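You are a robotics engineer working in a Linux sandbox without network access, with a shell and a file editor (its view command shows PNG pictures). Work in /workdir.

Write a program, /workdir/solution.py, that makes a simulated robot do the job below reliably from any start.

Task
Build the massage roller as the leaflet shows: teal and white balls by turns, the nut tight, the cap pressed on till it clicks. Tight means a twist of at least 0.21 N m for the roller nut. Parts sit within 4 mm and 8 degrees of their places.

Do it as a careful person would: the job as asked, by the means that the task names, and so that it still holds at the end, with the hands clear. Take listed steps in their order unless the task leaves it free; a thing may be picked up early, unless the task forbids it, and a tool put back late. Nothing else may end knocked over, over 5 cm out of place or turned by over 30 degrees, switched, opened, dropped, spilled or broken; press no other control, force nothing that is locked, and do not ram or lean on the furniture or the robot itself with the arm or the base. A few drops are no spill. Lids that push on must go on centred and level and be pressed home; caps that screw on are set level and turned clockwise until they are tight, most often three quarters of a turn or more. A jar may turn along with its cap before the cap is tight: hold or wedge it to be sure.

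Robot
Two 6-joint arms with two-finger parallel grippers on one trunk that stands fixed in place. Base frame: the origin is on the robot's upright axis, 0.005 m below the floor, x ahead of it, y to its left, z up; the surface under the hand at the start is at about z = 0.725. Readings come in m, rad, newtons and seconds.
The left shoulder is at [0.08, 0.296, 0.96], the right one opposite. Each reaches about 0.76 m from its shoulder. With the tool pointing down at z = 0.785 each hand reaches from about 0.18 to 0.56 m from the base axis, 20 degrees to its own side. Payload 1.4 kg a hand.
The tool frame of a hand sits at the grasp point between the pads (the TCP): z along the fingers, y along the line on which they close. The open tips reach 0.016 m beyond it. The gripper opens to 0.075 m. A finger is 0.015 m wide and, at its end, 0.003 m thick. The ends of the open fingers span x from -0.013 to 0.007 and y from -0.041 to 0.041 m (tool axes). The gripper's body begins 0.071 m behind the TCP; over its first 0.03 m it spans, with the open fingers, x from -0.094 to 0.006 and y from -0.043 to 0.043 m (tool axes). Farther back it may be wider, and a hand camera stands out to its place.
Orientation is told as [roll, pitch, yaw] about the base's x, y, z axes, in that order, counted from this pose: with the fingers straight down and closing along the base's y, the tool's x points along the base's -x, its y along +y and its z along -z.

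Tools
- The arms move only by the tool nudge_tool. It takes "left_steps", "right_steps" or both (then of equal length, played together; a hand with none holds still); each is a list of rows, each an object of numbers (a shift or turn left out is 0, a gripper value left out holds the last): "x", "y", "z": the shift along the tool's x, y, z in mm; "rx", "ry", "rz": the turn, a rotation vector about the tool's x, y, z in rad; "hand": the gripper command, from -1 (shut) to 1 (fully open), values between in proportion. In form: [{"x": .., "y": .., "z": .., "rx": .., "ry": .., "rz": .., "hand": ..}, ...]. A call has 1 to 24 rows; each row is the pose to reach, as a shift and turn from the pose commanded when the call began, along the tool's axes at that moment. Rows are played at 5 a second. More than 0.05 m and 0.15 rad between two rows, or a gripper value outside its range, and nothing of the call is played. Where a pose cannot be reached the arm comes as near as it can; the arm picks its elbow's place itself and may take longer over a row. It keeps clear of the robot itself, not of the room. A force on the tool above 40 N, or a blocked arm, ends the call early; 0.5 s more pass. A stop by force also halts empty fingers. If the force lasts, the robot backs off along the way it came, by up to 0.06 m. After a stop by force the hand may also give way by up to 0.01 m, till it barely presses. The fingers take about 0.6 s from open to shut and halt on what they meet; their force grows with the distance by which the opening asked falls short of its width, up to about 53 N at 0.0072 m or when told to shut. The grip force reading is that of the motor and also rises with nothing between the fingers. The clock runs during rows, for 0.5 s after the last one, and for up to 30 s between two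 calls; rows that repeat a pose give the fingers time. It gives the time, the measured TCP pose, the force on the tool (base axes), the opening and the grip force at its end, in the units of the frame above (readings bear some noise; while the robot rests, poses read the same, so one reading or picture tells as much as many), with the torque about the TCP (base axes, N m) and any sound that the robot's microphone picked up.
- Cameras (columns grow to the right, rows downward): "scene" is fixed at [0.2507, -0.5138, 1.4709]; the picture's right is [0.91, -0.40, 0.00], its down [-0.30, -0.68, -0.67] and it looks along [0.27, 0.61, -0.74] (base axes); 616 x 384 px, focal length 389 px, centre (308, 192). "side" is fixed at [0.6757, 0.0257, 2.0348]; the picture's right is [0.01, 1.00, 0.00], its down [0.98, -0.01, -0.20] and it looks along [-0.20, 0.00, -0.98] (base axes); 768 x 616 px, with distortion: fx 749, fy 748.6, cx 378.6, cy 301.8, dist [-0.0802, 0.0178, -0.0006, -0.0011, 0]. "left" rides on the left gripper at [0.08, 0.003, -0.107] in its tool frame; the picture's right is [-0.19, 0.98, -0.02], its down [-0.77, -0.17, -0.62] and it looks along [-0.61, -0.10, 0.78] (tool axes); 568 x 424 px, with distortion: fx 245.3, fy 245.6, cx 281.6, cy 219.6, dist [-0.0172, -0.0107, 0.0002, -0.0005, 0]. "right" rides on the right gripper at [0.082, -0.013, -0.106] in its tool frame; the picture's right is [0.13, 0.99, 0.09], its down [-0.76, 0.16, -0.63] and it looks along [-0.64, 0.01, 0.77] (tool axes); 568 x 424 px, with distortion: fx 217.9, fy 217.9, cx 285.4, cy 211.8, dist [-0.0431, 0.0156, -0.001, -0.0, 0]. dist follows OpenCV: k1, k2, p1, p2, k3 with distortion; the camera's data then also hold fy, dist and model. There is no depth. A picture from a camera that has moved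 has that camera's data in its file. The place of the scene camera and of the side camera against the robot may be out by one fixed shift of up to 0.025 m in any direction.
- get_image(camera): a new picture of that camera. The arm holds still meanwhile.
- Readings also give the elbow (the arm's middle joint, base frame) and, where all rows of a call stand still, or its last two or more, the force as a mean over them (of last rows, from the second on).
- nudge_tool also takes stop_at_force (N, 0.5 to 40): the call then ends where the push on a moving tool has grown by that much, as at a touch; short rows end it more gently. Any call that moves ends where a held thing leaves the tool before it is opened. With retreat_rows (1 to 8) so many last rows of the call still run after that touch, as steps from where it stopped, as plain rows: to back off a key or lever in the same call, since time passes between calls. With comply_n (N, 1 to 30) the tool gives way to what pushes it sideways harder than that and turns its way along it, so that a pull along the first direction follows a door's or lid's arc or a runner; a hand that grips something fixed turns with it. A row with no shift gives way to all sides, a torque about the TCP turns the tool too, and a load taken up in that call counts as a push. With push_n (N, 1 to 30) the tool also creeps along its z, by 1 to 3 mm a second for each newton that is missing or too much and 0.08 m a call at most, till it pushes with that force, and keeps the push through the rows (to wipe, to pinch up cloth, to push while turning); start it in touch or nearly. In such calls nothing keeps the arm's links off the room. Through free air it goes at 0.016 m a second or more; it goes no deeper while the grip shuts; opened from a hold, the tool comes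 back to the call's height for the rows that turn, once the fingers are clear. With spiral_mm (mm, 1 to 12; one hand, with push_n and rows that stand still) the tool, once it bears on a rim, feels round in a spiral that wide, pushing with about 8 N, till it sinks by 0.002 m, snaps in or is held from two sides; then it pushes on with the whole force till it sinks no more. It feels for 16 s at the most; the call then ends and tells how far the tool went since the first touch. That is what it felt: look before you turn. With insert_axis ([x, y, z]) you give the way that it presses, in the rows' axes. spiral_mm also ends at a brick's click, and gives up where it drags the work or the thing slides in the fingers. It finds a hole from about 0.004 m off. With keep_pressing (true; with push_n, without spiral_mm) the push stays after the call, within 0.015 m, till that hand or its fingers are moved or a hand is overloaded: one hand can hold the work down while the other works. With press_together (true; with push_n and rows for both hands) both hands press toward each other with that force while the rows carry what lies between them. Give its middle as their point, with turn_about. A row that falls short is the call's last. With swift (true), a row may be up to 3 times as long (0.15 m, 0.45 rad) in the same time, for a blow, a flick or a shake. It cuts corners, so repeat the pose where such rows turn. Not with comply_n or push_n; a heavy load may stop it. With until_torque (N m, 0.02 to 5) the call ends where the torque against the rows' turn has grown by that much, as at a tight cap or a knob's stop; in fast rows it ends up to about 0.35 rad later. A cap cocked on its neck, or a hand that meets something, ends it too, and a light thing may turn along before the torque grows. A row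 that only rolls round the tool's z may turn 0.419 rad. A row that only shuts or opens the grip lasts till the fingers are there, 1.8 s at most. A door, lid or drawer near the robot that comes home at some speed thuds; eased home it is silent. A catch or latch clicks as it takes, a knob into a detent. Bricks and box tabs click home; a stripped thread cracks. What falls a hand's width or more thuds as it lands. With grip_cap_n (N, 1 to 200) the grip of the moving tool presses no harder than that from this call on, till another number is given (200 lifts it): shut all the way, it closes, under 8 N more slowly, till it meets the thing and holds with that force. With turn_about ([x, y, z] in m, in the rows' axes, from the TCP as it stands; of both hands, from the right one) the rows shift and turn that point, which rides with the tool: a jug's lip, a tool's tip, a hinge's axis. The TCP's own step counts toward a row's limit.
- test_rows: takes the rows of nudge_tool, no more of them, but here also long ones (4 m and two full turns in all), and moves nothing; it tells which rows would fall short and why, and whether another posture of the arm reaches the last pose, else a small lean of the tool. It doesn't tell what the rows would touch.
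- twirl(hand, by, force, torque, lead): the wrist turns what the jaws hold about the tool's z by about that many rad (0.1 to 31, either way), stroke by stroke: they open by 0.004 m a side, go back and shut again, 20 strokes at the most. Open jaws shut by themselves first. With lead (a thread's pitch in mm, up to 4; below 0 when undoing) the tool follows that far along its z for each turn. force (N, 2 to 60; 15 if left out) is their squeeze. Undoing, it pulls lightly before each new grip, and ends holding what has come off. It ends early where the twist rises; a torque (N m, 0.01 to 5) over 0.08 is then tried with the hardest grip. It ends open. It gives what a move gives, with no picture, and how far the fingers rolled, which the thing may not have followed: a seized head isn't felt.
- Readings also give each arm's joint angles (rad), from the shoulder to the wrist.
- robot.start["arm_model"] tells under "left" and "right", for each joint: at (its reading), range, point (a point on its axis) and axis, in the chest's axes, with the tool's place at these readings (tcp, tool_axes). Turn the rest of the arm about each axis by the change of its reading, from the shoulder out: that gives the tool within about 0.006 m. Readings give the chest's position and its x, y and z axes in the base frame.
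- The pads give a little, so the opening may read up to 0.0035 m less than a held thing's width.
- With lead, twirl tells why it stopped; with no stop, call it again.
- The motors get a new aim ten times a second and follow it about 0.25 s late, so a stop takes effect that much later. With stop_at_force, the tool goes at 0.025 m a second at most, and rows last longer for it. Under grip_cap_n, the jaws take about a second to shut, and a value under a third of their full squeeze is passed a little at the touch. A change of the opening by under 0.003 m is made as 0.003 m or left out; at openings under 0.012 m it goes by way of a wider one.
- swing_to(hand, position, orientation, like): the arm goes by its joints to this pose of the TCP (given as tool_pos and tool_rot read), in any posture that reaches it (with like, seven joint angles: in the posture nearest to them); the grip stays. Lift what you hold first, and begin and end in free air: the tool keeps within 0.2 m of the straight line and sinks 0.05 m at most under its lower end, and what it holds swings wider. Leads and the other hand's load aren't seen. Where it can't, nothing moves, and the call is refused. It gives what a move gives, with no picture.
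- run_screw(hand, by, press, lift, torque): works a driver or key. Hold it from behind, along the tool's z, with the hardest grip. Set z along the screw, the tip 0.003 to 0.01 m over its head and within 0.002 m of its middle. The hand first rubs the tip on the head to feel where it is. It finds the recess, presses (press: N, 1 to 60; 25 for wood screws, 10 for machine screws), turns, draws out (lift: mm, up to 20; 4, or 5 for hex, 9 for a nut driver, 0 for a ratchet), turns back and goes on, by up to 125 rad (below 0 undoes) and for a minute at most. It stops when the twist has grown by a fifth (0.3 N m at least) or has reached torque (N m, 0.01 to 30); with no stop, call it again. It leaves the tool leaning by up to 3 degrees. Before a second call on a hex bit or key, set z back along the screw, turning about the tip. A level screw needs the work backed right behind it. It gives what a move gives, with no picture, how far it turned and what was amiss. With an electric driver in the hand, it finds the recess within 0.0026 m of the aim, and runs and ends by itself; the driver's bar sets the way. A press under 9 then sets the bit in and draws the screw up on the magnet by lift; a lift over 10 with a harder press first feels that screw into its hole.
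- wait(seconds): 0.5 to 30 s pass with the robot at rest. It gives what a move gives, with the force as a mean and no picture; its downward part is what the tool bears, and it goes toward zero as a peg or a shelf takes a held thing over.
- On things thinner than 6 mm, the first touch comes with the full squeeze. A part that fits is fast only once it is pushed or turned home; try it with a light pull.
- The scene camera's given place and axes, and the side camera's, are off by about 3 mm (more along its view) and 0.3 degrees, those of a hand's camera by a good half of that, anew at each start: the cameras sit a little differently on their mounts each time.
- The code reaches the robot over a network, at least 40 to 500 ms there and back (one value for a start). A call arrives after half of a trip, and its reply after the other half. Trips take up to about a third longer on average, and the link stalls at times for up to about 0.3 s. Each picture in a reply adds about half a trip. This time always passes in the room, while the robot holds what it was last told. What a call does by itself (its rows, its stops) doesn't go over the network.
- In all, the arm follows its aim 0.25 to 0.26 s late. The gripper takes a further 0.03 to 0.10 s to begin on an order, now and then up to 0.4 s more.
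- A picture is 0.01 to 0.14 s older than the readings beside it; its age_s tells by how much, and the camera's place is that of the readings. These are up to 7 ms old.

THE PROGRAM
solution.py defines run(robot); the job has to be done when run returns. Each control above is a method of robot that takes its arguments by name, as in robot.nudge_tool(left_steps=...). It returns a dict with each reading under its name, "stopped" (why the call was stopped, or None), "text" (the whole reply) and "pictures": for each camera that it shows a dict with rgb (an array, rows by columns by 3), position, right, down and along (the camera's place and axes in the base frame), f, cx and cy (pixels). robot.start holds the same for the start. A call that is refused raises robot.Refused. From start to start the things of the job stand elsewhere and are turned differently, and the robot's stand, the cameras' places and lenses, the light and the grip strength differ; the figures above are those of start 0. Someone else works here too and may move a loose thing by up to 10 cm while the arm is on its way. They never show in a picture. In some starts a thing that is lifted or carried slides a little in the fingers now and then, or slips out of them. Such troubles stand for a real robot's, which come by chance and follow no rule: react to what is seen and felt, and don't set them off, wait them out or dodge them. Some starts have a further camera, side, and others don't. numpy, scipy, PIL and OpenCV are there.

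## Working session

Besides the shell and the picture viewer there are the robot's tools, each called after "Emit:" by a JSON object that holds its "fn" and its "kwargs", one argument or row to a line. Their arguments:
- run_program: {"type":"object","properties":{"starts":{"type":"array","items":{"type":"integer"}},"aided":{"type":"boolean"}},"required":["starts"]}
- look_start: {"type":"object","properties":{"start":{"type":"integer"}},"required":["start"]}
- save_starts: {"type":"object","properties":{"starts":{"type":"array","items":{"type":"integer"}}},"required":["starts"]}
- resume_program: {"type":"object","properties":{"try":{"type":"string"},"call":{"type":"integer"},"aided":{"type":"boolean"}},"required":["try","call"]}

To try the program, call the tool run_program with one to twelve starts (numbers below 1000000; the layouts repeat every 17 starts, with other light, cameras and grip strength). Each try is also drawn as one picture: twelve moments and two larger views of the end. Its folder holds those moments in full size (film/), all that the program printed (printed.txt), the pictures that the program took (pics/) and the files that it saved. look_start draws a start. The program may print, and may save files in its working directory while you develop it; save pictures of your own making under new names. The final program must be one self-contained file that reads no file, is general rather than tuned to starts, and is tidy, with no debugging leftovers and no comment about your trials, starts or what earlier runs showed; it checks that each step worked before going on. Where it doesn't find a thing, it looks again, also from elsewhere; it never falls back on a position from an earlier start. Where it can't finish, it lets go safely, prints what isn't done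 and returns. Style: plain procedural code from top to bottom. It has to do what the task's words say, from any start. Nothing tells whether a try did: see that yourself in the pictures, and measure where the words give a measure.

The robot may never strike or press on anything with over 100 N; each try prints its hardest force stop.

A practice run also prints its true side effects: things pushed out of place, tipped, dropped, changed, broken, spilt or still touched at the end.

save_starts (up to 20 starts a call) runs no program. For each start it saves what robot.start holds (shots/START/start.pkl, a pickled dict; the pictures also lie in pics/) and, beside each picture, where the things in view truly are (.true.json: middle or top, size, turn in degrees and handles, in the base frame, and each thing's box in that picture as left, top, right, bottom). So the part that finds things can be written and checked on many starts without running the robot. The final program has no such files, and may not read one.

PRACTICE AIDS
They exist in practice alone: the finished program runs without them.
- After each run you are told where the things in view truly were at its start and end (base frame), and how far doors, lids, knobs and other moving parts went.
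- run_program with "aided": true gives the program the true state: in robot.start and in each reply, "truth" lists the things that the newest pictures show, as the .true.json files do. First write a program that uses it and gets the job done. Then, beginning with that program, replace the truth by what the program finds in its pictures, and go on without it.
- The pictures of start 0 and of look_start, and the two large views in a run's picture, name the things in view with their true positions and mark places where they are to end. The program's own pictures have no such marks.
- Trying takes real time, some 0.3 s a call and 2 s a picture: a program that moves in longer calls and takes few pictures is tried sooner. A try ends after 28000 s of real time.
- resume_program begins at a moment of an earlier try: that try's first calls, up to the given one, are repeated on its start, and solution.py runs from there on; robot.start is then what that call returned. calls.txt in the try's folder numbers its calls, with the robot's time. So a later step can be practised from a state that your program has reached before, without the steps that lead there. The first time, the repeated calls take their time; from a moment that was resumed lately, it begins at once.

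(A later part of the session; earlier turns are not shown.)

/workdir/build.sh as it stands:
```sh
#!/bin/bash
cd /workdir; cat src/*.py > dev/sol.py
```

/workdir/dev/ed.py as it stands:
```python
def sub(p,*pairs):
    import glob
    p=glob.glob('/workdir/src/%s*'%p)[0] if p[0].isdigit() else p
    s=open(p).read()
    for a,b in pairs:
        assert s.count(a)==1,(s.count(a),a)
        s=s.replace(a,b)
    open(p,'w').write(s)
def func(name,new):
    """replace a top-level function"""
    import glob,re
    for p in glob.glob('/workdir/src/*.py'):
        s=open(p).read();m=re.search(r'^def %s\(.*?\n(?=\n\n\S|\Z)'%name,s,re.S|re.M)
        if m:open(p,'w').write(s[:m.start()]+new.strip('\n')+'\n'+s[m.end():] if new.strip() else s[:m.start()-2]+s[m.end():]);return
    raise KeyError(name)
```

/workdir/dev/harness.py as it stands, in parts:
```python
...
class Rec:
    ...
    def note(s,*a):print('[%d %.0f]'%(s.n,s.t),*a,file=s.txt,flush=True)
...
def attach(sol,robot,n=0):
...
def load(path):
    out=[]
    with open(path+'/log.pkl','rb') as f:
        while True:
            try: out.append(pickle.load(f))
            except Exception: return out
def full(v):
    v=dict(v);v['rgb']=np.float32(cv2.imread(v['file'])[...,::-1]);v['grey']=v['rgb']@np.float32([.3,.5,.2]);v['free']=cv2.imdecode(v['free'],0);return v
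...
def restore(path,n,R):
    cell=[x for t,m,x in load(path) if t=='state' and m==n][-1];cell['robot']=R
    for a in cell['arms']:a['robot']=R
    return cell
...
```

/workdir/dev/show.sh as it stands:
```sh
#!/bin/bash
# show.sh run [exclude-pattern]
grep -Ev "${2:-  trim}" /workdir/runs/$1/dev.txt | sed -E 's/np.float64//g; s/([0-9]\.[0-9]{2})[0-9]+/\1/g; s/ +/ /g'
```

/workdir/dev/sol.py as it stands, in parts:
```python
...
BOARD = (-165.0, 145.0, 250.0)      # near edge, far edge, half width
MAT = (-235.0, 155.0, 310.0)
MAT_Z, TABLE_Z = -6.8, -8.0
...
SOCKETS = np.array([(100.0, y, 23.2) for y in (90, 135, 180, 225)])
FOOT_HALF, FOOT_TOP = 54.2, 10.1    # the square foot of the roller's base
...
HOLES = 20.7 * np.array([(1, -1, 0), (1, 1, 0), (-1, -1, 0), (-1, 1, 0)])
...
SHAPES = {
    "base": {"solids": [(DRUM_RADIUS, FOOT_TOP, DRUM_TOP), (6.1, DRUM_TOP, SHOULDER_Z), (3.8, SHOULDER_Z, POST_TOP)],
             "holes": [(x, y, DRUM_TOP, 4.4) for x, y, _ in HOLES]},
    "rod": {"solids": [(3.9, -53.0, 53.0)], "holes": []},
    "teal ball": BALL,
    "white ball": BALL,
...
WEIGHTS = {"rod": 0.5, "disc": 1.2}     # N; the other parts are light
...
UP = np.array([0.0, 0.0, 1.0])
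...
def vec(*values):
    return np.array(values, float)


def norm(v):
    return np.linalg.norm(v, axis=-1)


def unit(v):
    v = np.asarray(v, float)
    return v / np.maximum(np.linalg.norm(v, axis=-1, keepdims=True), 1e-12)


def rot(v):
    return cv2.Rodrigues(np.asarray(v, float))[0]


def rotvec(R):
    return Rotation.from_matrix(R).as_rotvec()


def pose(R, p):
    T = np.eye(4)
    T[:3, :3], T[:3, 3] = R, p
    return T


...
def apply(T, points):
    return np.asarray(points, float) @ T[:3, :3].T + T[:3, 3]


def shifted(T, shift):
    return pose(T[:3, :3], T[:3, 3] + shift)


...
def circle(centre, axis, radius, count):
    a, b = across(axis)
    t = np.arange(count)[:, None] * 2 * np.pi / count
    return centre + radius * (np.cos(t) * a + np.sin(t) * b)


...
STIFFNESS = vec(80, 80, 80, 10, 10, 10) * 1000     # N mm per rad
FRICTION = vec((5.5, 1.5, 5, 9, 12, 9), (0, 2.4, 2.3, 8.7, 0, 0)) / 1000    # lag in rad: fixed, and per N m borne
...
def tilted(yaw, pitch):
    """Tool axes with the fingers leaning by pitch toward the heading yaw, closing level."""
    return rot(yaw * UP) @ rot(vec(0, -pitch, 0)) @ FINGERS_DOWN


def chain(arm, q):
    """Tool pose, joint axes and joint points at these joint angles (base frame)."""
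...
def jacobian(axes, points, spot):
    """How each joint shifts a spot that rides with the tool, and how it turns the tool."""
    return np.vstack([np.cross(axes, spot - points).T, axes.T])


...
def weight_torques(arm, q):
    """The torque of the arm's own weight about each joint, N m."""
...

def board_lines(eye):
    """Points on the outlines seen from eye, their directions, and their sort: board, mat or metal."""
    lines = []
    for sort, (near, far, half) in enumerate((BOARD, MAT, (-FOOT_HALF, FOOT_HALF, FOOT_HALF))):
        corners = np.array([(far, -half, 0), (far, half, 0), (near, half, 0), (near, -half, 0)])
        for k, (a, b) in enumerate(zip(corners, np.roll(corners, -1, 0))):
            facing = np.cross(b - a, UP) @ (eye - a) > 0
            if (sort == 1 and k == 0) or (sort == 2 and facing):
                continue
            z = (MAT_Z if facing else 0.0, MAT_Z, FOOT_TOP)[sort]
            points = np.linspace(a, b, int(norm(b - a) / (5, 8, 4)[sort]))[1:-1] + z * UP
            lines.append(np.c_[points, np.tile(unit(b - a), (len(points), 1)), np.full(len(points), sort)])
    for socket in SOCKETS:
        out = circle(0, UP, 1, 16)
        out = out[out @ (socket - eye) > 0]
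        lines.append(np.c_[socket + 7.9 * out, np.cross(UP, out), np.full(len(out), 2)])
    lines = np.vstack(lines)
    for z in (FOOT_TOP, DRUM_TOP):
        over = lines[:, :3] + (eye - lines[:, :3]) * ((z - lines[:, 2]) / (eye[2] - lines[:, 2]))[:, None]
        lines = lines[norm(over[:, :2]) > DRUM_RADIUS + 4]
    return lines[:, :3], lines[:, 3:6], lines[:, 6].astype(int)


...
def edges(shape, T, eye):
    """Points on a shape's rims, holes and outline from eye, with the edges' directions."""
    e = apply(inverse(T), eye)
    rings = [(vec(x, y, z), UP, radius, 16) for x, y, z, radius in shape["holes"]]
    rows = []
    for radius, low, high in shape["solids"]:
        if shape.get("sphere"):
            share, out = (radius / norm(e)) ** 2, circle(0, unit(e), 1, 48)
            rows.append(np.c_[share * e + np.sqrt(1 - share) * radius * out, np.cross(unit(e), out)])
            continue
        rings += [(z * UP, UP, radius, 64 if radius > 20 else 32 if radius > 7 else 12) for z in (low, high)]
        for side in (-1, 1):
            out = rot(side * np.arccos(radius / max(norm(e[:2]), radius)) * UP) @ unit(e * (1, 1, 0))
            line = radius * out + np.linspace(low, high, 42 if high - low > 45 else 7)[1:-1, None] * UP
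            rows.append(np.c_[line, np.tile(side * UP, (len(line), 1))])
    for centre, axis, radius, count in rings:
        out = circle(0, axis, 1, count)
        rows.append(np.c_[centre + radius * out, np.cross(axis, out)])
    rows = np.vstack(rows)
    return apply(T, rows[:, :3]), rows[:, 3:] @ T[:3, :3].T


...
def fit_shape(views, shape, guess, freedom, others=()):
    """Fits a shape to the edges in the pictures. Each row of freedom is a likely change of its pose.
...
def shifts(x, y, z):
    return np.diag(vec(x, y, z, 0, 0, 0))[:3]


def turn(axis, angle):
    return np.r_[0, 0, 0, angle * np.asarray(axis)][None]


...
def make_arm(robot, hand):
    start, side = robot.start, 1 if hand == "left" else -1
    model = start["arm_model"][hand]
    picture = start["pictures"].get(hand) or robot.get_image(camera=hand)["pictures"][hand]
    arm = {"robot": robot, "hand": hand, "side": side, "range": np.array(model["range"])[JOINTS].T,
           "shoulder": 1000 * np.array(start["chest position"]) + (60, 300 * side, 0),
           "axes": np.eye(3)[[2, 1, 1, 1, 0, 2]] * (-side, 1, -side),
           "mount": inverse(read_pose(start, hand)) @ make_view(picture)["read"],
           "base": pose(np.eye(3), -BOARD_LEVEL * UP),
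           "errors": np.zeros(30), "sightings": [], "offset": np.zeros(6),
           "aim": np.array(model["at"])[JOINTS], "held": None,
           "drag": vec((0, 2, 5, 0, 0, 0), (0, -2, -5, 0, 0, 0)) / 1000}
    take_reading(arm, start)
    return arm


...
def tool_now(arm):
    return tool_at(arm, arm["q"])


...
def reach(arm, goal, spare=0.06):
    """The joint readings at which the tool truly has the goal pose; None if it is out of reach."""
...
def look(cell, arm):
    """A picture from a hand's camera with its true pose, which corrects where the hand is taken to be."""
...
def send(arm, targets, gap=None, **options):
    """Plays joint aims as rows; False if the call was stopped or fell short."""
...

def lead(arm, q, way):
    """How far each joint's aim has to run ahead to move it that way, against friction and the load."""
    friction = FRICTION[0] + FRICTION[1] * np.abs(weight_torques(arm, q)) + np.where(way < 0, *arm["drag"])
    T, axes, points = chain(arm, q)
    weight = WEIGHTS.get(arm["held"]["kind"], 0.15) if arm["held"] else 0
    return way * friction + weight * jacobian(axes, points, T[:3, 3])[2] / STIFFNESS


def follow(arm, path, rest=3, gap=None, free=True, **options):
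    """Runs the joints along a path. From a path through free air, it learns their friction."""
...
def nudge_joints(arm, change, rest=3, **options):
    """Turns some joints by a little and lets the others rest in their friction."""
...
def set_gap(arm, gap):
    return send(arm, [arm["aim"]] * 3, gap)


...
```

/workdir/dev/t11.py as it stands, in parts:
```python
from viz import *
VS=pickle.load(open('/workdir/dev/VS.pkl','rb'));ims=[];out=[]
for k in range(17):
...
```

```bash
cd /workdir; ls runs runs/012_start6 runs/012_start6/film; cat runs/012_start6/printed.txt | head; dev/show.sh 017_start8 | tail -60
```

```text
runs:
002_start0
003_start0
004_start0
005_start0
005_start1
005_start2
006_start0
007_start0
008_start2
009_start2
010_start10
010_start12
010_start3
010_start5
011_start3
011_start6
012_start6
012_start8
013_start8
014_start8
015_start8
016_start8
017_start8

runs/012_start6:
calls.txt
dev.txt
film
film.png
log.pkl
pics
printed.txt
solution.py

runs/012_start6/film:
00_0s.png
01_44s.png
02_102s.png
03_170s.png
04_240s.png
05_335s.png
06_477s.png
07_657s.png
08_862s.png
09_1061s.png
10_1244s.png
11_1396s.png
[213 466] t [ -2.52 -0.21 149.95] yaw 1.53 [ 5. -28. 22. -33. 13. 15.] [-0.04, 0.03, 0.09] 26.0 base [-0.84 -0.6 ] -91
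[215 469] t [ -2.73 -0.33 149.9 ] yaw 1.29 [ 5. -25. 18. -30. 17. 18.] [0.16, -0.12, 0.11] 26.0 base [-0.82 -0.68] -93
[217 472] t [ -2.74 -0.45 149.66] yaw 1.03 [ 5. -20. 9. -20. 14. 9.] [-0.1, 0.16, 0.09] 26.0 base [-0.84 -0.64] -95
[219 475] t [ -2.78 -0.24 149.48] yaw 0.79 [ 6. -21. 11. -23. 21. 21.] [-0.12, -0.01, 0.1] 26.0 base [-0.79 -0.66] -92
[221 478] t [ -3.02 -0.02 148.91] yaw 0.54 [ 4. 25. -22. 12. 18. 17.] [0.12, -0.17, 0.12] 26.0 base [-0.75 -0.74] -92
[223 480] t [ -3.22 0.28 148.67] yaw 0.29 [ 3. 27. -26. 18. 19. 20.] [-0.05, 0.16, 0.13] 26.0 base [-0.77 -0.73] -92
[225 483] t [ -3.1 0.52 148.53] yaw 0.03 [ 1. 25. -22. 12. 12. 12.] [0.05, -0.06, 0.1] 26.0 base [-0.78 -0.69] -90
[227 486] t [ -2.53 0.53 148.6 ] yaw -0.21 [ 2. 20. -9. 0. 11. 8.] [0.21, -0.32, 0.12] 26.0 base [-0.63 -0.79] -92
[229 489] t [ -2.51 0.36 148.28] yaw -0.46 [ 2. 24. -17. 7. 13. 12.] [0.07, -0.26, 0.06] 26.0 base [-0.69 -0.9 ] -91
[234 498] t [ -2.2 -0.07 148.54] yaw 0.86 [ 6. -28. 19. -28. 21. 16.] [0.22, -0.17, 0.12] 26.0 base [-0.74 -0.63] -92
[236 501] t [ -2.53 0.33 147.65] yaw 0.60 [ 6. 22. -21. 15. 19. 6.] [0.4, -0.22, 0.17] 26.0 base [-0.72 -0.58] -94
[238 504] t [ -2.59 0.34 147.55] yaw 0.35 [ 5. 22. -21. 13. 18. 3.] [0.34, -0.26, 0.11] 26.0 base [-0.69 -0.67] -90
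[240 507] t [ -2.91 0.67 147.47] yaw 0.10 [ 4. 24. -24. 15. 18. 4.] [0.1, -0.11, 0.12] 26.0 base [-0.71 -0.66] -92
[242 509] t [ -2.75 0.79 147.43] yaw -0.14 [ 3. 27. -29. 22. 18. 14.] [0.05, 0.12, 0.12] 26.0 base [-0.81 -0.52] -95
[244 512] t [ -2.53 0.89 147.27] yaw -0.39 [ 3. 27. -27. 19. 16. 12.] [0.11, -0.03, 0.1] 26.0 base [-0.69 -0.65] -91
[249 522] t [ -2.61 -0.27 149.39] yaw 0.92 [ 4. -22. 12. -23. 13. 10.] [-0.01, 0.12, 0.1] 26.0 base [-0.6 -0.45] -91
[251 524] t [ -2.9 -0.09 149.32] yaw 0.67 [ 4. -21. 10. -23. 16. 11.] [0.11, 0.02, 0.14] 26.0 base [-0.62 -0.45] -94
[253 527] t [ -3.22 0.27 148.4 ] yaw 0.42 [ 4. 25. -22. 11. 17. 8.] [0.24, -0.29, 0.13] 26.0 base [-0.53 -0.48] -89
[255 530] t [ -3.25 0.53 148.17] yaw 0.17 [ 3. 25. -22. 12. 16. 9.] [0.2, -0.25, 0.08] 26.0 base [-0.55 -0.47] -89
[257 533] t [ -2.95 0.89 148.3 ] yaw -0.07 [ 2. 26. -23. 14. 14. 9.] [0.2, -0.18, 0.1] 26.0 base [-0.53 -0.39] -92
[259 536] t [ -2.79 1.06 148.15] yaw -0.32 [ 3. 25. -19. 8. 17. 6.] [0.24, -0.3, 0.09] 26.0 base [-0.58 -0.49] -89
[264 545] t [ -2.18 0.34 149.34] yaw 0.99 [ 4. -22. 10. -18. 15. 11.] [-0.16, 0.06, 0.11] 26.0 base [-0.67 -0.42] -98
[266 548] t [ -2.07 0.38 149.2 ] yaw 0.75 [ 5. -23. 13. -21. 18. 16.] [-0.2, 0.06, 0.09] 26.0 base [-0.62 -0.31] -94
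[268 551] t [ -2.68 0.96 148.3 ] yaw 0.50 [ 3. 23. -21. 14. 18. 14.] [0.05, -0.13, 0.15] 26.0 base [-0.45 -0.34] -91
[270 554] t [ -2.53 0.74 148.16] yaw 0.24 [ 3. 22. -17. 8. 13. 8.] [0.26, -0.39, 0.12] 26.0 base [-0.4 -0.26] -88
[272 556] t [ -2.41 0.79 148.33] yaw 0.00 [ 4. 27. -26. 18. 19. 17.] [-0.07, 0.11, 0.11] 26.0 base [-0.62 -0.38] -90
[274 559] t [ -2.19 0.72 148.27] yaw -0.24 [ 4. 29. -27. 19. 18. 19.] [0.02, -0.11, 0.12] 26.0 base [-0.48 -0.41] -89
[276 562] t [ -2.16 1.1 148.07] yaw -0.49 [ 3. 32. -32. 23. 17. 16.] [0.07, -0.07, 0.07] 26.0 base [-0.41 -0.38] -91
[281 572] t [ -2.54 0.22 149.34] yaw 0.82 [ 4. -21. 10. -21. 17. 12.] [-0.18, 0.12, 0.07] 26.0 base [-0.41 -0.25] -92
[283 574] t [ -2.7 0.36 148.41] yaw 0.56 [ 5. 24. -20. 10. 18. 8.] [0.37, -0.33, 0.11] 26.0 base [-0.41 -0.14] -90
[285 577] t [ -2.81 0.6 148.53] yaw 0.32 [ 7. 26. -23. 13. 25. 10.] [0.27, -0.29, 0.15] 26.0 base [-0.48 -0.1 ] -94
[287 580] t [ -4.3 3.56 148.57] yaw 0.07 [ 0. 25. -19. 10. 23. 6.] [0.35, -0.42, 0.18] 26.0 base [-3.1 3.33] -173
[289 583] t [ -7.24 9.71 148.46] yaw -0.15 [ -4. 28. -25. 24. 29. 24.] [0.04, -0.22, 0.24] 26.0 base [-4.68 5.44] -95
[291 585] t [ -8.33 12.32 148.3 ] yaw -0.22 [ -5. 22. -13. 14. 24. 14.] [0.09, -0.24, 0.2] 26.0 base [-4.84 7.04] -78
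[293 587] t [ -8.57 14.17 148.51] yaw -0.28 [ -4. 21. -10. 11. 27. 19.] [0.18, -0.37, 0.31] 25.9 base [-4.47 8.08] -63
[293 587] MARK cpu 3
[298 596] t [-12.51 11.76 149.52] yaw 1.05 [ 1. -19. 10. -34. 46. 33.] [0.02, 0.25, 0.44] 26.0 base [-3.89 8.08] -27
[300 598] t [-12.71 14.43 149.36] yaw 0.98 [ -6. -22. 15. -33. 38. 19.] [0.0, 0.38, 0.39] 26.0 base [-2.86 9.22] 34
[302 600] t [-13.33 16.91 149.33] yaw 0.94 [ -8. -20. 11. -31. 47. 31.] [-0.05, -0.06, 0.36] 26.0 base [-3.24 10.27] 37
[304 602] t [-13.75 18.43 149.42] yaw 0.90 [ -7. -20. 11. -31. 56. 44.] [-0.06, 0.06, 0.48] 26.0 base [-3.58 11.72] 9
[306 604] t [-10.7 18.55 149.52] yaw 0.81 [ -3. -22. 12. -23. 45. 28.] [-0.03, 0.14, 0.4] 26.0 base [-0.98 11.14] -53
[309 606] NUT [ -1.03 11.3 149.85] 0.16
[309 606] MARK cpu 3
```

View /workdir/start0/pics/000_scene.png

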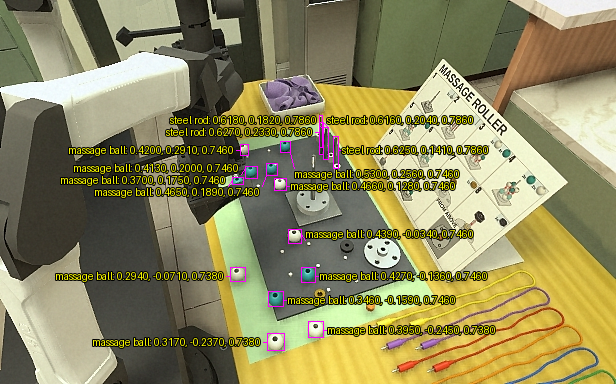

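View /workdir/runs/012_start6/film.png

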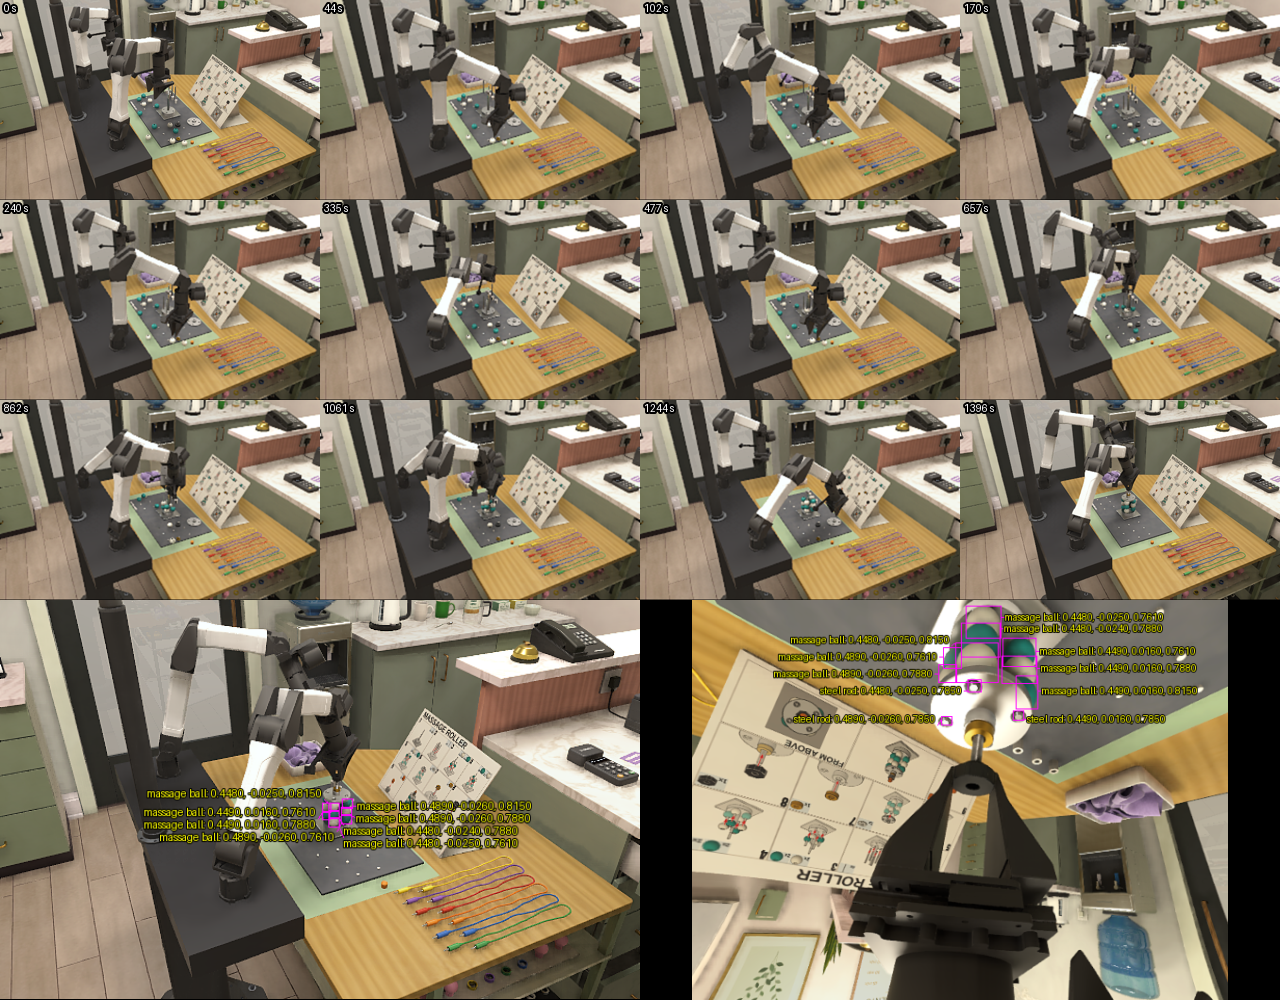

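```bash
cd /workdir; dev/show.sh 012_start6 | tail -120; ls shots shots/0 shots/0/pics; python3 -c "
import json
d=json.load(open([__import__('glob').glob('shots/0/pics/*side*.true.json')][0][0]))
print(json.dumps(d)[:3500])"
```

```text
[604 1138] sink [-20.69 19.95 120.04] 0.5 [ 0.04 27.83 -2.34 1.74 -0.29 0.73]
[605 1139] sink [-21.89 20.85 113.99] 0.3 [ 0. 26.46 -1.57 1.74 -0.37 -0.74]
[606 1140] sink [-21.82 20.87 113.72] 0.9 [ 0.1 30.07 0.04 0.47 -0.02 0.07]
[607 1141] sink [-23.45 21.41 108.39] -0.1 [-1.09 24.18 -1.96 0.97 -0.19 0.24]
[607 1141] sink [-23.45 21.41 108.39] -0.1 [-1.09 24.18 -1.96 0.97 -0.19 0.24]
[607 1141] seat True
[611 1146] DONE teal ball 0.80 [ 0.44 -0.29 -0.05]
[613 1155] MARK 3 cpu 92
[613 1155] PLAN right white ball [ -49.71 -122.31 14.89] [20.7 20.7 96.7] [ 0.45 -0.94 0.79 24. 2.97]
[615 1162] pick 28 0.80 [-0.25 0.64 0.03] [-0.35 -0.26 0.26]
[617 1164] pick 0 0.76 [-0.48 0.1 0.07] [-0.16 -0.34 0.25]
[619 1167] at 0.64 [-0.04 0.24 -0.1 ] [-0.35 0.11 0.18]
[620 1169] gap 29.0 [-0.64 -0.13 5.23] [-0.12 0. 5.5 ]
[627 1186] held 0.67 [ 0.13 0.92 -0.55 1.75 2.1 0. ] [0.43 0.38 0.27] [ 0.94 -2.49 1000. ] [(291.0), (258.0)] [ 1.14 -0.9 0.18]
[627 1186] rod 0.52 [ -0.59 -1.35 118.83]
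[627 1186] miss [-0.17 1.15 0. ] 8.86
[630 1188] held 0.69 [ 0.14 0.15 -0.08 2.63 3.45 0. ] [0.38 0.35 0.24] [ 6.41 -9.69 999.93] [(290.0), (248.0)] [ 0.82 -0.95 -0.04]
[630 1188] rod 0.61 [ -1.72 0.96 118.81]
[630 1188] miss [-0.98 2.28 0. ] 8.93
[634 1192] held 0.64 [ 0.08 0.06 -0.1 -0.52 3.22 0. ] [0.34 0.35 0.23] [ 16.2 -24.85 999.56] [(290.0), (254.0)] [ 0.71 -0.47 -0.12]
[634 1192] rod 0.58 [ -1.66 1.07 118.8 ]
[634 1192] miss [ 0.2 -0.8 0. ] 9.42
[637 1194] held 0.62 [ 0.06 0.06 -0.04 -0.77 2.75 0. ] [0.34 0.35 0.23] [ 18.41 -23.59 999.55] [(290.0), (254.0)] [-0. 0.2 0.06]
[637 1194] rod 0.57 [ -1.63 0.9 118.81]
[637 1194] miss [ 0.39 -1.01 0. ] 9.46
[637 1194] mouth [ 19.07 21.6 118.81]
[637 1194] sink [ 20.26 23.93 128.27] -3.7 [ 0.1 0.15 -0.36 6.24 12.04 0.06]
[638 1196] sink [ 19.11 23.53 123.08] -0.6 [-0.28 19.77 0.21 -0.24 1.59 0.24]
[639 1198] sink [ 18.66 23.2 121.25] 0.4 [-0.14 26.15 -0.35 -0.3 -0.22 0.07]
[640 1199] sink [ 17.98 22.86 118.56] 1.1 [-0.01 30.98 -0.6 0.02 0.7 -0.74]
[641 1200] sink [ 17.67 23.29 118.22] 2.5 [-1.23 39.8 0.4 0.02 -0.55 0.42]
[642 1202] sink [ 19.47 25.15 117.97] 3.7 [-0.85 47.41 0.47 10.61 -0.26 0.25]
[643 1203] sink [ 21.35 25.77 117.7 ] 4.2 [ 1.27 51.08 8.94 0.01 0.17 -0.49]
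[647 1207] held 0.65 [-0.06 -0.02 0.09 0.62 2.19 -0. ] [0.4 0.37 0.29] [ 11.73 8.21 999.9 ] [(287.0), (243.0)] [ 1.08 -1.13 -0.72]
[647 1207] rod 0.52 [ -1.54 0.81 118.81]
[647 1207] miss [0.45 3.84 0. ] 1.04
[652 1213] held 0.65 [ 0.03 0.01 -0.02 0. 0. -0. ] [0.4 0.39 0.29] [ 12.79 -12.1 999.85] [(285.0), (249.0)] [ 0.47 -0.45 0.28]
[652 1213] rod 0.49 [ -0.67 -0.48 118.81]
[652 1213] miss [ 1.22 -1.96 0. ] 1.15
[655 1215] held 0.66 [ 0.05 0.07 -0.07 -1.43 0.88 -0. ] [0.39 0.37 0.28] [ 4.57 0.31 999.99] [(288.0), (242.0)] [ 0.51 -0.31 0.05]
[655 1215] rod 0.55 [ -0.73 -0.83 118.81]
[655 1215] miss [-0.52 -0.27 0. ] 1.00
[655 1215] mouth [ 19.97 19.87 118.81]
[655 1215] sink [ 20.67 20.29 119.82] -3.6 [-0.39 0.8 -0.22 7.48 6.79 0.7 ]
[656 1217] sink [ 20.47 20.29 119.1 ] 0.8 [ 0.4 28.77 -0.49 0.53 1.72 -0.69]
[657 1218] sink [ 19.37 19.46 113.51] 0.6 [ 0.1 27.55 0.19 -0.43 0.81 0.51]
[658 1220] sink [ 19.19 19.56 113.42] 1.2 [-0.33 31.39 -0.22 -0.05 0.01 -0.16]
[659 1221] sink [ 18.33 17.8 109.05] 0.9 [ 1.81 29.34 -4.54 1.37 0.88 0.72]
[659 1221] sink [ 18.33 17.8 109.05] 0.9 [ 1.81 29.34 -4.54 1.37 0.88 0.72]
[660 1222] sink [ 17.25 18.11 106.86] 1.0 [-2.17 30.28 -2.48 1.87 -1.34 -0.45]
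[660 1222] seat True
[664 1227] DONE white ball 0.74 [ 0.7 0.59 -0.46]
[667 1239] MARK 4 cpu 95
[667 1239] PLAN right disc [ 94.1 -142.11 14.88] [ 0. 0. 125.] [0.45 0. 0. 5. 2.72]
[669 1244] pick 28 0.66 [ 0.28 0.33 -0.01] [-0.26 -0.32 0.65]
[671 1246] pick 0 0.64 [-0.2 -0.06 -0.05] [ 0.32 -0.46 0.86]
[673 1249] at 0.58 [ 0.06 -0.06 -0. ] [ 0.62 -0.21 0.6 ]
[674 1251] gap 23.09 [ 2.18 0.38 12.44] [ 1.62 -0. 12.5 ]
[680 1266] held 0.59 [ 0.19 0.42 0.18 -2.31 10.56 -0. ] [0.17 0.09 0.14] [ 27.96 13.95 999.51] [(370.0), (264.0)] [-0.67 0.08 -0.57]
[680 1266] miss [3.83 2.51 0. ] 2.25
[687 1275] held 0.56 [ 0.03 0.03 -0.06 0.22 1.01 -0. ] [0.18 0.09 0.14] [ 16.97 9.28 999.81] [(366.0), (244.0)] [-0.01 -0.4 -0.15]
[687 1275] miss [0.48 1. 0. ] -0.79
[692 1280] held 0.57 [ 0. -0.03 0. 0.46 -0. -0. ] [0.17 0.09 0.14] [ 16.41 4.65 999.85] [(363.0), (245.0)] [-0.3 -0.35 -0.15]
[692 1280] miss [ 0.29 -0.05 0. ] -0.74
[692 1280] mouth [ 0. 0. 166.3]
[692 1280] sink [ -0.37 -0.03 165.56] -3.0 [ 0.49 0.91 -0.56 -17.01 1.21 1.72]
[693 1282] sink [ -1.57 -0.3 162.83] 1.0 [-1.3 24.98 -6.96 3.15 -0.37 -0.37]
[694 1284] sink [ -1.55 -0.4 159.67] 1.1 [-0.05 25.81 -0.46 2.21 -0.36 0.33]
[695 1287] MARK disc cpu 97
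[697 1287] held 0.58 [ 0.34 0.07 -0.17 -1.81 -6.95 0. ] [0.19 0.09 0.16] [ 2.3 4.06 999.99] [(378.0), (247.0)] [ 0.02 -0.53 -0.19]
[697 1287] yaw [-0. 0. -0.]
[697 1287] rod 0.0 [ -0.08 -0.75 119.94]
[697 1287] rod 0.0 [ -0.03 0.45 120.29]
[697 1287] rod 0.0 [ -0.73 -0.83 118.81]
[697 1287] rod 0.0 [ 0.19 1.42 119.04]
[697 1287] sink [ -0.56 -0.82 124.54] -4.2 [ 2. -6.29 9.58 -16.74 16.05 1.61]
[698 1289] sink [ -0.92 -1.1 120.21] -0.3 [-0.24 17.42 0.05 2.26 -0.16 0.41]
[699 1290] sink [ -0.81 -1.12 117.61] 0.5 [-0.05 22.44 -0.77 3.67 -0.3 0.66]
[700 1291] sink [ -0.89 -0.98 113.74] 0.8 [-0.44 24.04 0.7 3.11 -0.39 -1.39]
[701 1293] sink [ -0.99 -1. 110.58] 0.5 [-0.08 21.99 -1.18 4.06 0.38 0.56]
[701 1293] seat True
[705 1297] DONE disc 0.64 [-0.26 -0.53 0.27]
[707 1307] MARK 5 cpu 97
[707 1307] PLAN right washer [ -58.21 -236.16 4. ] [ 0. 0. 135.] [0.3 0.79 0.63 5. 5.12]
[709 1311] pick 28 0.71 [-0.01 0.34 0.03] [ 0.62 -0.73 0.33]
[711 1314] pick 0 0.70 [0. 0.15 0.06] [ 0.76 -0.62 0.31]
[713 1316] at 0.66 [ 0.13 0.18 -0.02] [ 0.57 -0.29 0.41]
[714 1318] gap 19.09 [ 2.71 0.51 14.31] [ 2. -0. 14.]
[721 1335] held 0.65 [ 0.33 0.5 0.44 -3.97 8.64 0. ] [0.53 0.48 0.55] [ 17.55 11.15 999.78] [(388.0), (287.0)] [ 0.45 -0.81 -0.51]
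[721 1335] miss [1.02 0.79 0. ] 2.65
[724 1337] held 0.66 [ 0.01 0.05 0.01 -2.44 5.38 -0. ] [0.53 0.48 0.55] [ 20.5 11.64 999.72] [(389.0), (286.0)] [ 0.71 -0.64 0.03]
[724 1337] miss [-0.14 -0.11 0. ] 0.03
[724 1337] mouth [ 0. 0. 166.3]
[724 1337] sink [ 0.14 0.11 166.33] -3.2 [ -0.39 1.06 -14.74 1.65 -0.78 1.25]
[725 1339] sink [ -0.45 -0.71 161.25] 1.1 [ -0.08 26.8 -18.13 13.09 -1.51 -0.05]
[726 1340] sink [ -0.47 -0.7 160.88] 1.6 [-0.1 30.25 -0.21 0.37 0.11 0.96]
[727 1342] sink [ -0.67 -0.97 158.89] 2.2 [ 0.38 33.95 -6.96 5.34 0.31 -1.3 ]
[728 1344] sink [ 0.73 0.04 135.66] -8.9 [ 2.08 -33.67 15.01 -15.62 5.14 -1.02]
[729 1345] sink [ -0.26 -0.64 132.42] 0.3 [ 0.15 21.91 -9.15 5.69 1. 0.08]
[729 1345] seat True
[733 1349] DONE washer 0.63 [-0.66 -0.24 -0.07]
[735 1359] MARK 6 cpu 99
[735 1359] PLAN right nut [ -5.85 -132.82 11.04] [ 0. 0. 150.] [0.45 1.41 0.47 5. 3.08]
[737 1363] pick 28 0.64 [-0.34 0.2 -0.02] [ 0.19 -0.84 0.57]
[739 1366] pick 0 0.58 [ 0.26 0.71 -0.09] [0.59 0.13 0.2 ]
[741 1369] at 0.52 [-0.23 0.12 -0.14] [0.3 0.69 0.13]
[742 1371] gap 26.1 [1.62 1.02 9.12] [0.62 0. 8.5 ]
[748 1386] held 0.64 [-0.51 0.22 0.09 -0.53 4.25 0. ] [0.35 0.27 0.24] [ 8.84 2.91 999.96] [(275.0), (249.0)] [0.75 0.26 0.6 ]
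[748 1386] miss [2.43 1.68 0. ] 7.72
[751 1388] held 0.65 [0.01 0.11 0.02 1.83 2.81 0. ] [0.32 0.27 0.23] [ 4.85 -4.55 999.98] [(276.0), (237.0)] [ 0.3 -0.51 0.05]
[751 1388] miss [0.86 0.43 0. ] 6.89
[754 1390] held 0.65 [-0.16 -0.02 0.06 2.61 1.49 -0. ] [0.34 0.28 0.24] [ 4.27 -8.93 999.95] [(287.0), (233.0)] [ 0.39 -0.54 0.09]
[754 1390] miss [ 0.39 -0.03 0. ] 6.60
[754 1390] mouth [ 0. 0. 166.3]
[754 1390] sink [ 0.28 0.65 172.9 ] -3.6 [ -0.09 -0.43 -1.52 -10.11 -0.13 0.03]
[755 1392] sink [ 0.09 0.52 172.35] 1.0 [-0.31 27.39 0.08 -0.67 -0.52 0.72]
[756 1394] sink [ -1. -0.29 165.56] 0.7 [-0.13 25.41 -2.77 0.88 0.1 -0.56]
[757 1395] sink [ -1.01 -0.29 165.47] 1.3 [ 0. 29.36 -0.05 0.1 0. -0. ]
[758 1396] sink [ -1.52 -0.53 163.68] 1.5 [-0.18 30.44 -0.94 -0.24 0.57 0.86]
[758 1396] MARK end cpu 100
shots:
0
1
10
11
12
13
14
15
16
2
3
4
5
6
7
8
9

shots/0:
pics
start.pkl

shots/0/pics:
000_left.json
000_left.png
000_left.true.json
000_right.json
000_right.png
000_right.true.json
000_scene.json
000_scene.png
000_scene.true.json
000_side.json
000_side.png
000_side.true.json
{"time_s": 0.0, "things": [{"name": "steel rod", "centre": [0.627, 0.233, 0.786], "size": [0.008, 0.008, 0.106], "yaw": -47.0, "tilt": 0, "foot_top_z": [0.733, 0.839], "box": [501, 416, 516, 424]}, {"name": "steel rod", "centre": [0.616, 0.204, 0.786], "size": [0.008, 0.008, 0.106], "yaw": 6.0, "tilt": 0, "foot_top_z": [0.733, 0.839], "box": [484, 410, 497, 418]}, {"name": "steel rod", "centre": [0.618, 0.182, 0.786], "size": [0.008, 0.008, 0.106], "yaw": -72.0, "tilt": 0, "foot_top_z": [0.733, 0.839], "box": [471, 411, 484, 419]}, {"name": "steel rod", "centre": [0.625, 0.141, 0.786], "size": [0.008, 0.008, 0.106], "yaw": 33.0, "tilt": 0, "foot_top_z": [0.733, 0.839], "box": [447, 416, 458, 424]}, {"name":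 "massage ball", "centre": [0.53, 0.256, 0.746], "size": [0.031, 0.031, 0.027], "yaw": -128.0, "tilt": 0, "foot_top_z": [0.733, 0.76], "box": [506, 356, 524, 373]}, {"name": "massage ball", "centre": [0.395, -0.245, 0.738], "size": [0.031, 0.031, 0.027], "yaw": -163.0, "tilt": 0, "foot_top_z": [0.725, 0.752], "box": [218, 284, 236, 301]}, {"name": "massage ball", "centre": [0.465, 0.189, 0.746], "size": [0.031, 0.031, 0.027], "yaw": 178.0, "tilt": 0, "foot_top_z": [0.733, 0.76], "box": [466, 320, 483, 337]}, {"name": "massage ball", "centre": [0.466, 0.128, 0.746], "size": [0.031, 0.031, 0.027], "yaw": 57.0, "tilt": 0, "foot_top_z": [0.733, 0.76], "box": [432, 321, 449, 338]}, {"name": "massage ball", "centre": [0.439, -0.034, 0.746], "size": [0.031, 0.031, 0.027], "yaw": -116.0, "tilt": 0, "foot_top_z": [0.733, 0.76], "box": [338, 306, 355, 323]}, {"name": "massage ball", "centre": [0.427, -0.136, 0.746], "size": [0.031, 0.031, 0.027], "yaw": -137.0, "tilt": 0, "foot_top_z": [0.733, 0.76], "box": [280, 300, 297, 317]}, {"name": "massage ball", "centre": [0.317, -0.237, 0.738], "size": [0.031, 0.031, 0.027], "yaw": -96.0, "tilt": 0, "foot_top_z": [0.725, 0.752], "box": [224, 242, 241, 258]}, {"name": "massage ball", "centre": [0.346, -0.159, 0.746], "size": [0.031, 0.031, 0.027], "yaw": 92.0, "tilt": 0, "foot_top_z": [0.733, 0.76], "box": [267, 255, 284, 273]}, {"name": "massage ball", "centre": [0.413, 0.2, 0.746], "size": [0.031, 0.031, 0.027], "yaw": 36.0, "tilt": 0, "foot_top_z": [0.733, 0.76], "box": [471, 290, 488, 307]}, {"name": "massage ball", "centre": [0.42, 0.291, 0.746], "size": [0.031, 0.031, 0.027], "yaw": -131.0, "tilt": 0, "foot_top_z": [0.733, 0.76], "box": [523, 293, 540, 310]}, {"name": "massage ball", "centre": [0.37, 0.175, 0.746], "size": [0.031, 0.031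, 0.027], "yaw": -58.0, "tilt": 0, "foot_top_z": [0.733, 0.76], "box": [457, 267, 474, 284]}, {"name": "massage ball", "centre": [0.294, -0.071, 0.738], "size": [0.031, 0.031, 0.027], "yaw": 49.0, "tilt": 0, "foot_top_z": [0.725, 0.752], "box": [318, 228, 334, 244]}]}
```

```bash
cd /workdir; python3 - <<'E'
import sys;sys.path.insert(0,'dev')
from ed import *
func('lead','''
def lead(arm, q, way):
    """How far each joint's aim has to run ahead to move it that way, against friction, load and press."""
    friction = FRICTION[0] + FRICTION[1] * np.abs(weight_torques(arm, q)) + np.where(way < 0, *arm["drag"])
    T, axes, points = chain(arm, q)
    weight = WEIGHTS.get(arm["held"]["kind"], 0.15) if arm["held"] else 0
    spot = (T @ arm["held"]["grip"] if arm["held"] else T)[:3, 3]
    return way * friction + (weight - arm["press"]) * jacobian(axes, points, spot)[2] / STIFFNESS
''')
sub('40',('"held": None,\n','"held": None, "press": 0.0,\n'))
sub('33',('''    rows = np.vstack(rows)
    return apply(T, rows[:, :3])''','''    for out in circle(0, UP, 1, 4) if shape.get("foot") else []:
        along = np.cross(UP, out)
        line = FOOT_HALF * (out + np.linspace(-0.95, 0.95, 40)[:, None] * along)
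        rows.append(np.c_[line + FOOT_TOP * (out @ e < FOOT_HALF) * UP, np.tile(along, (len(line), 1))])
    rows = np.vstack(rows)
    return apply(T, rows[:, :3])'''))
sub('00',('for x, y, _ in HOLES]},\n    "rod"','for x, y, _ in HOLES], "foot": True},\n    "rod"'))
func('board_lines','''
def board_lines(eye):
    """Points on the outlines seen from eye, their directions, and their sort: board, mat or metal."""
    lines = []
    for sort, (near, far, half) in enumerate((BOARD, MAT)):
        corners = np.array([(far, -half, 0), (far, half, 0), (near, half, 0), (near, -half, 0)])
        for a, b in list(zip(corners, np.roll(corners, -1, 0)))[sort:]:
            z = MAT_Z if sort or np.cross(b - a, UP) @ (eye - a) > 0 else 0.0
            points = np.linspace(a, b, int(norm(b - a) / (5, 8)[sort]))[1:-1] + z * UP
            lines.append(np.c_[points, np.tile(unit(b - a), (len(points), 1)), np.full(len(points), sort)])
    for socket in SOCKETS:
        out = circle(0, UP, 1, 16)
        out = out[out @ (socket - eye) > 0]
        lines.append(np.c_[socket + 7.9 * out, np.cross(UP, out), np.full(len(out), 2)])
    lines = np.vstack(lines)
    return lines[:, :3], lines[:, 3:6], lines[:, 6].astype(int)
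''')
E
./build.sh
cat > solution.py <<'E'
import sys,os;sys.path.insert(0,'/workdir/dev')
import harness,sol
from sol import *
def run(robot):
    R=harness.attach(sol,robot,211);note=R.note;look=sol.look
    cell=harness.restore('/workdir/runs/016_start8',211,R)
    o,arm=cell['arms'];spot=vec(2,0,9.2);base=cell['fitted'][0];base['T']=pose(rot(-.085*UP),(-1,0,0))
    o['press']=arm['press']=0
    def rep(t,see=True):
        r=arm['reply'];T=tool_now(arm);s=0
        if see:base['T'],s,_=fit_shape([look(cell,o)],SHAPES['base'],base['T'],np.vstack([shifts(1,1,.01),turn(UP,.07)]),cell['fitted'][1:])
        note(t,apply(T,spot),'yaw %.3f'%np.arctan2(-T[0,1],T[1,1]),'tilt',vec(np.arccos(-T[2,2]),T[2,1]),((arm['aim']-arm['q'])*1e3).round(),r['right_force'],r['right_moment'],'base',base['T'][:2,3],round(1e3*rotvec(base['T'][:3,:3])[2]),s)
    def arc(y0,y1,z,p,step,**k):
        path=[]
        for y in np.linspace(y0,y1,int(abs(y1-y0)/step)+2)[1:]:
            Rt=tilted(y,p);path.append(reach(arm,pose(Rt,centre+z*UP-Rt@spot),.01))
        return follow(arm,path,free=False,**k)
    def press(f):
        a=arm['aim']-lead(arm,arm['q'],np.zeros(6));arm['press']=f
        b=a+lead(arm,arm['q'],np.zeros(6))
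        send(arm,list(np.linspace(arm['aim'],b,9)[1:])+[b]*2);rep('press')
    y=1.78;rep('start');centre=base['T'][:3,3]*(1,1,0);press(12)
    for k in range(110):
        m=arm['reply']['right_moment'][2]
        if y<(-.3 if m<.3 else -.6):
            press(0);nudge_joints(arm,np.zeros(6),1,gap=45);T=tool_now(arm);y=np.arctan2(-T[0,1],T[1,1]);centre=base['T'][:3,3]*(1,1,0)
            arc(y,y+np.pi/2,150,.6,.13);y+=np.pi/2;set_gap(arm,0);press(12)
        d=.25 if k<28 and m<.22 else .06
        arc(y,y-d,149,.6,.05,rest=2);y-=d;rep('t',m>.2 or k%4==0)
        if 'crack' in arm['reply']['text'] or rotvec(base['T'][:3,:3])[2]<-.4 or m>2.5:break
    press(0)
    nudge_joints(arm,np.zeros(6),1,gap=45);rep('open')
    T,s,_=fit_shape([look(cell,o),look(cell,arm)],SHAPES['nut'],shifted(base['T'],150*UP),shifts(.5,.5,.8),cell['fitted']);note('NUT',T[:3,3],s)
    sol.mark(cell)
E
```

```text
(no output)
```

Emit:
{"fn": "resume_program", "kwargs": {
  "try": "016_start8",
  "call": 211
}}

```text
start 8: the program ran to its end; ended at 712 s after 185 calls; force stops 0; side effects: none; picture: runs/018_start8/film.png
truly, at the start (base frame, m): steel rod middle [0.561, 0.203, 0.782], turned -48.0 degrees; steel rod middle [0.559, 0.147, 0.782], turned -102.0 degrees; steel rod middle [0.549, 0.125, 0.782], turned -33.0 degrees; steel rod middle [0.56, 0.1, 0.782], turned 106.0 degrees; massage ball middle [0.429, -0.156, 0.742], turned 6.0 degrees; massage ball middle [0.388, -0.299, 0.734], turned -53.0 degrees; massage ball middle [0.423, 0.159, 0.742], turned -113.0 degrees; massage ball middle [0.415, -0.095, 0.742], turned 140.0 degrees; massage ball middle [0.342, 0.226, 0.742], turned -63.0 degrees; massage ball middle [0.319, -0.224, 0.742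], turned 52.0 degrees; massage ball middle [0.423, 0.084, 0.742], turned -108.0 degrees; massage ball middle [0.31, -0.144, 0.742], turned 102.0 degrees; massage ball middle [0.369, 0.147, 0.742], turned -90.0 degrees; massage ball middle [0.424, 0.219, 0.742], turned -3.0 degrees; massage ball middle [0.327, 0.05, 0.742], turned 4.0 degrees; massage ball middle [0.32, -0.057, 0.742], turned 120.0 degrees
truly, at the end (base frame, m): steel rod middle [0.562, 0.204, 0.782], turned -48.0 degrees; steel rod middle [0.56, 0.147, 0.782], turned -102.0 degrees; steel rod middle [0.55, 0.125, 0.782], turned -33.0 degrees; steel rod middle [0.561, 0.1, 0.782], turned 106.0 degrees; massage ball middle [0.43, -0.156, 0.742], turned 6.0 degrees; massage ball middle [0.388, -0.299, 0.734], turned -53.0 degrees; massage ball middle [0.424, 0.16, 0.742], turned -113.0 degrees; massage ball middle [0.416, -0.094, 0.742], turned 140.0 degrees; massage ball middle [0.343, 0.226, 0.742], turned -63.0 degrees; massage ball middle [0.32, -0.223, 0.742], turned 52.0 degrees; massage ball middle [0.426, 0.089, 0.746], turned -97.0 degrees; massage ball middle [0.31, -0.144, 0.742], turned 102.0 degrees; massage ball middle [0.37, 0.148, 0.742], turned -90.0 degrees; massage ball middle [0.425, 0.219, 0.742], turned -3.0 degrees; massage ball middle [0.328, 0.051, 0.742], turned 4.0 degrees; massage ball middle [0.321, -0.056, 0.742], turned 120.0 degrees
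```

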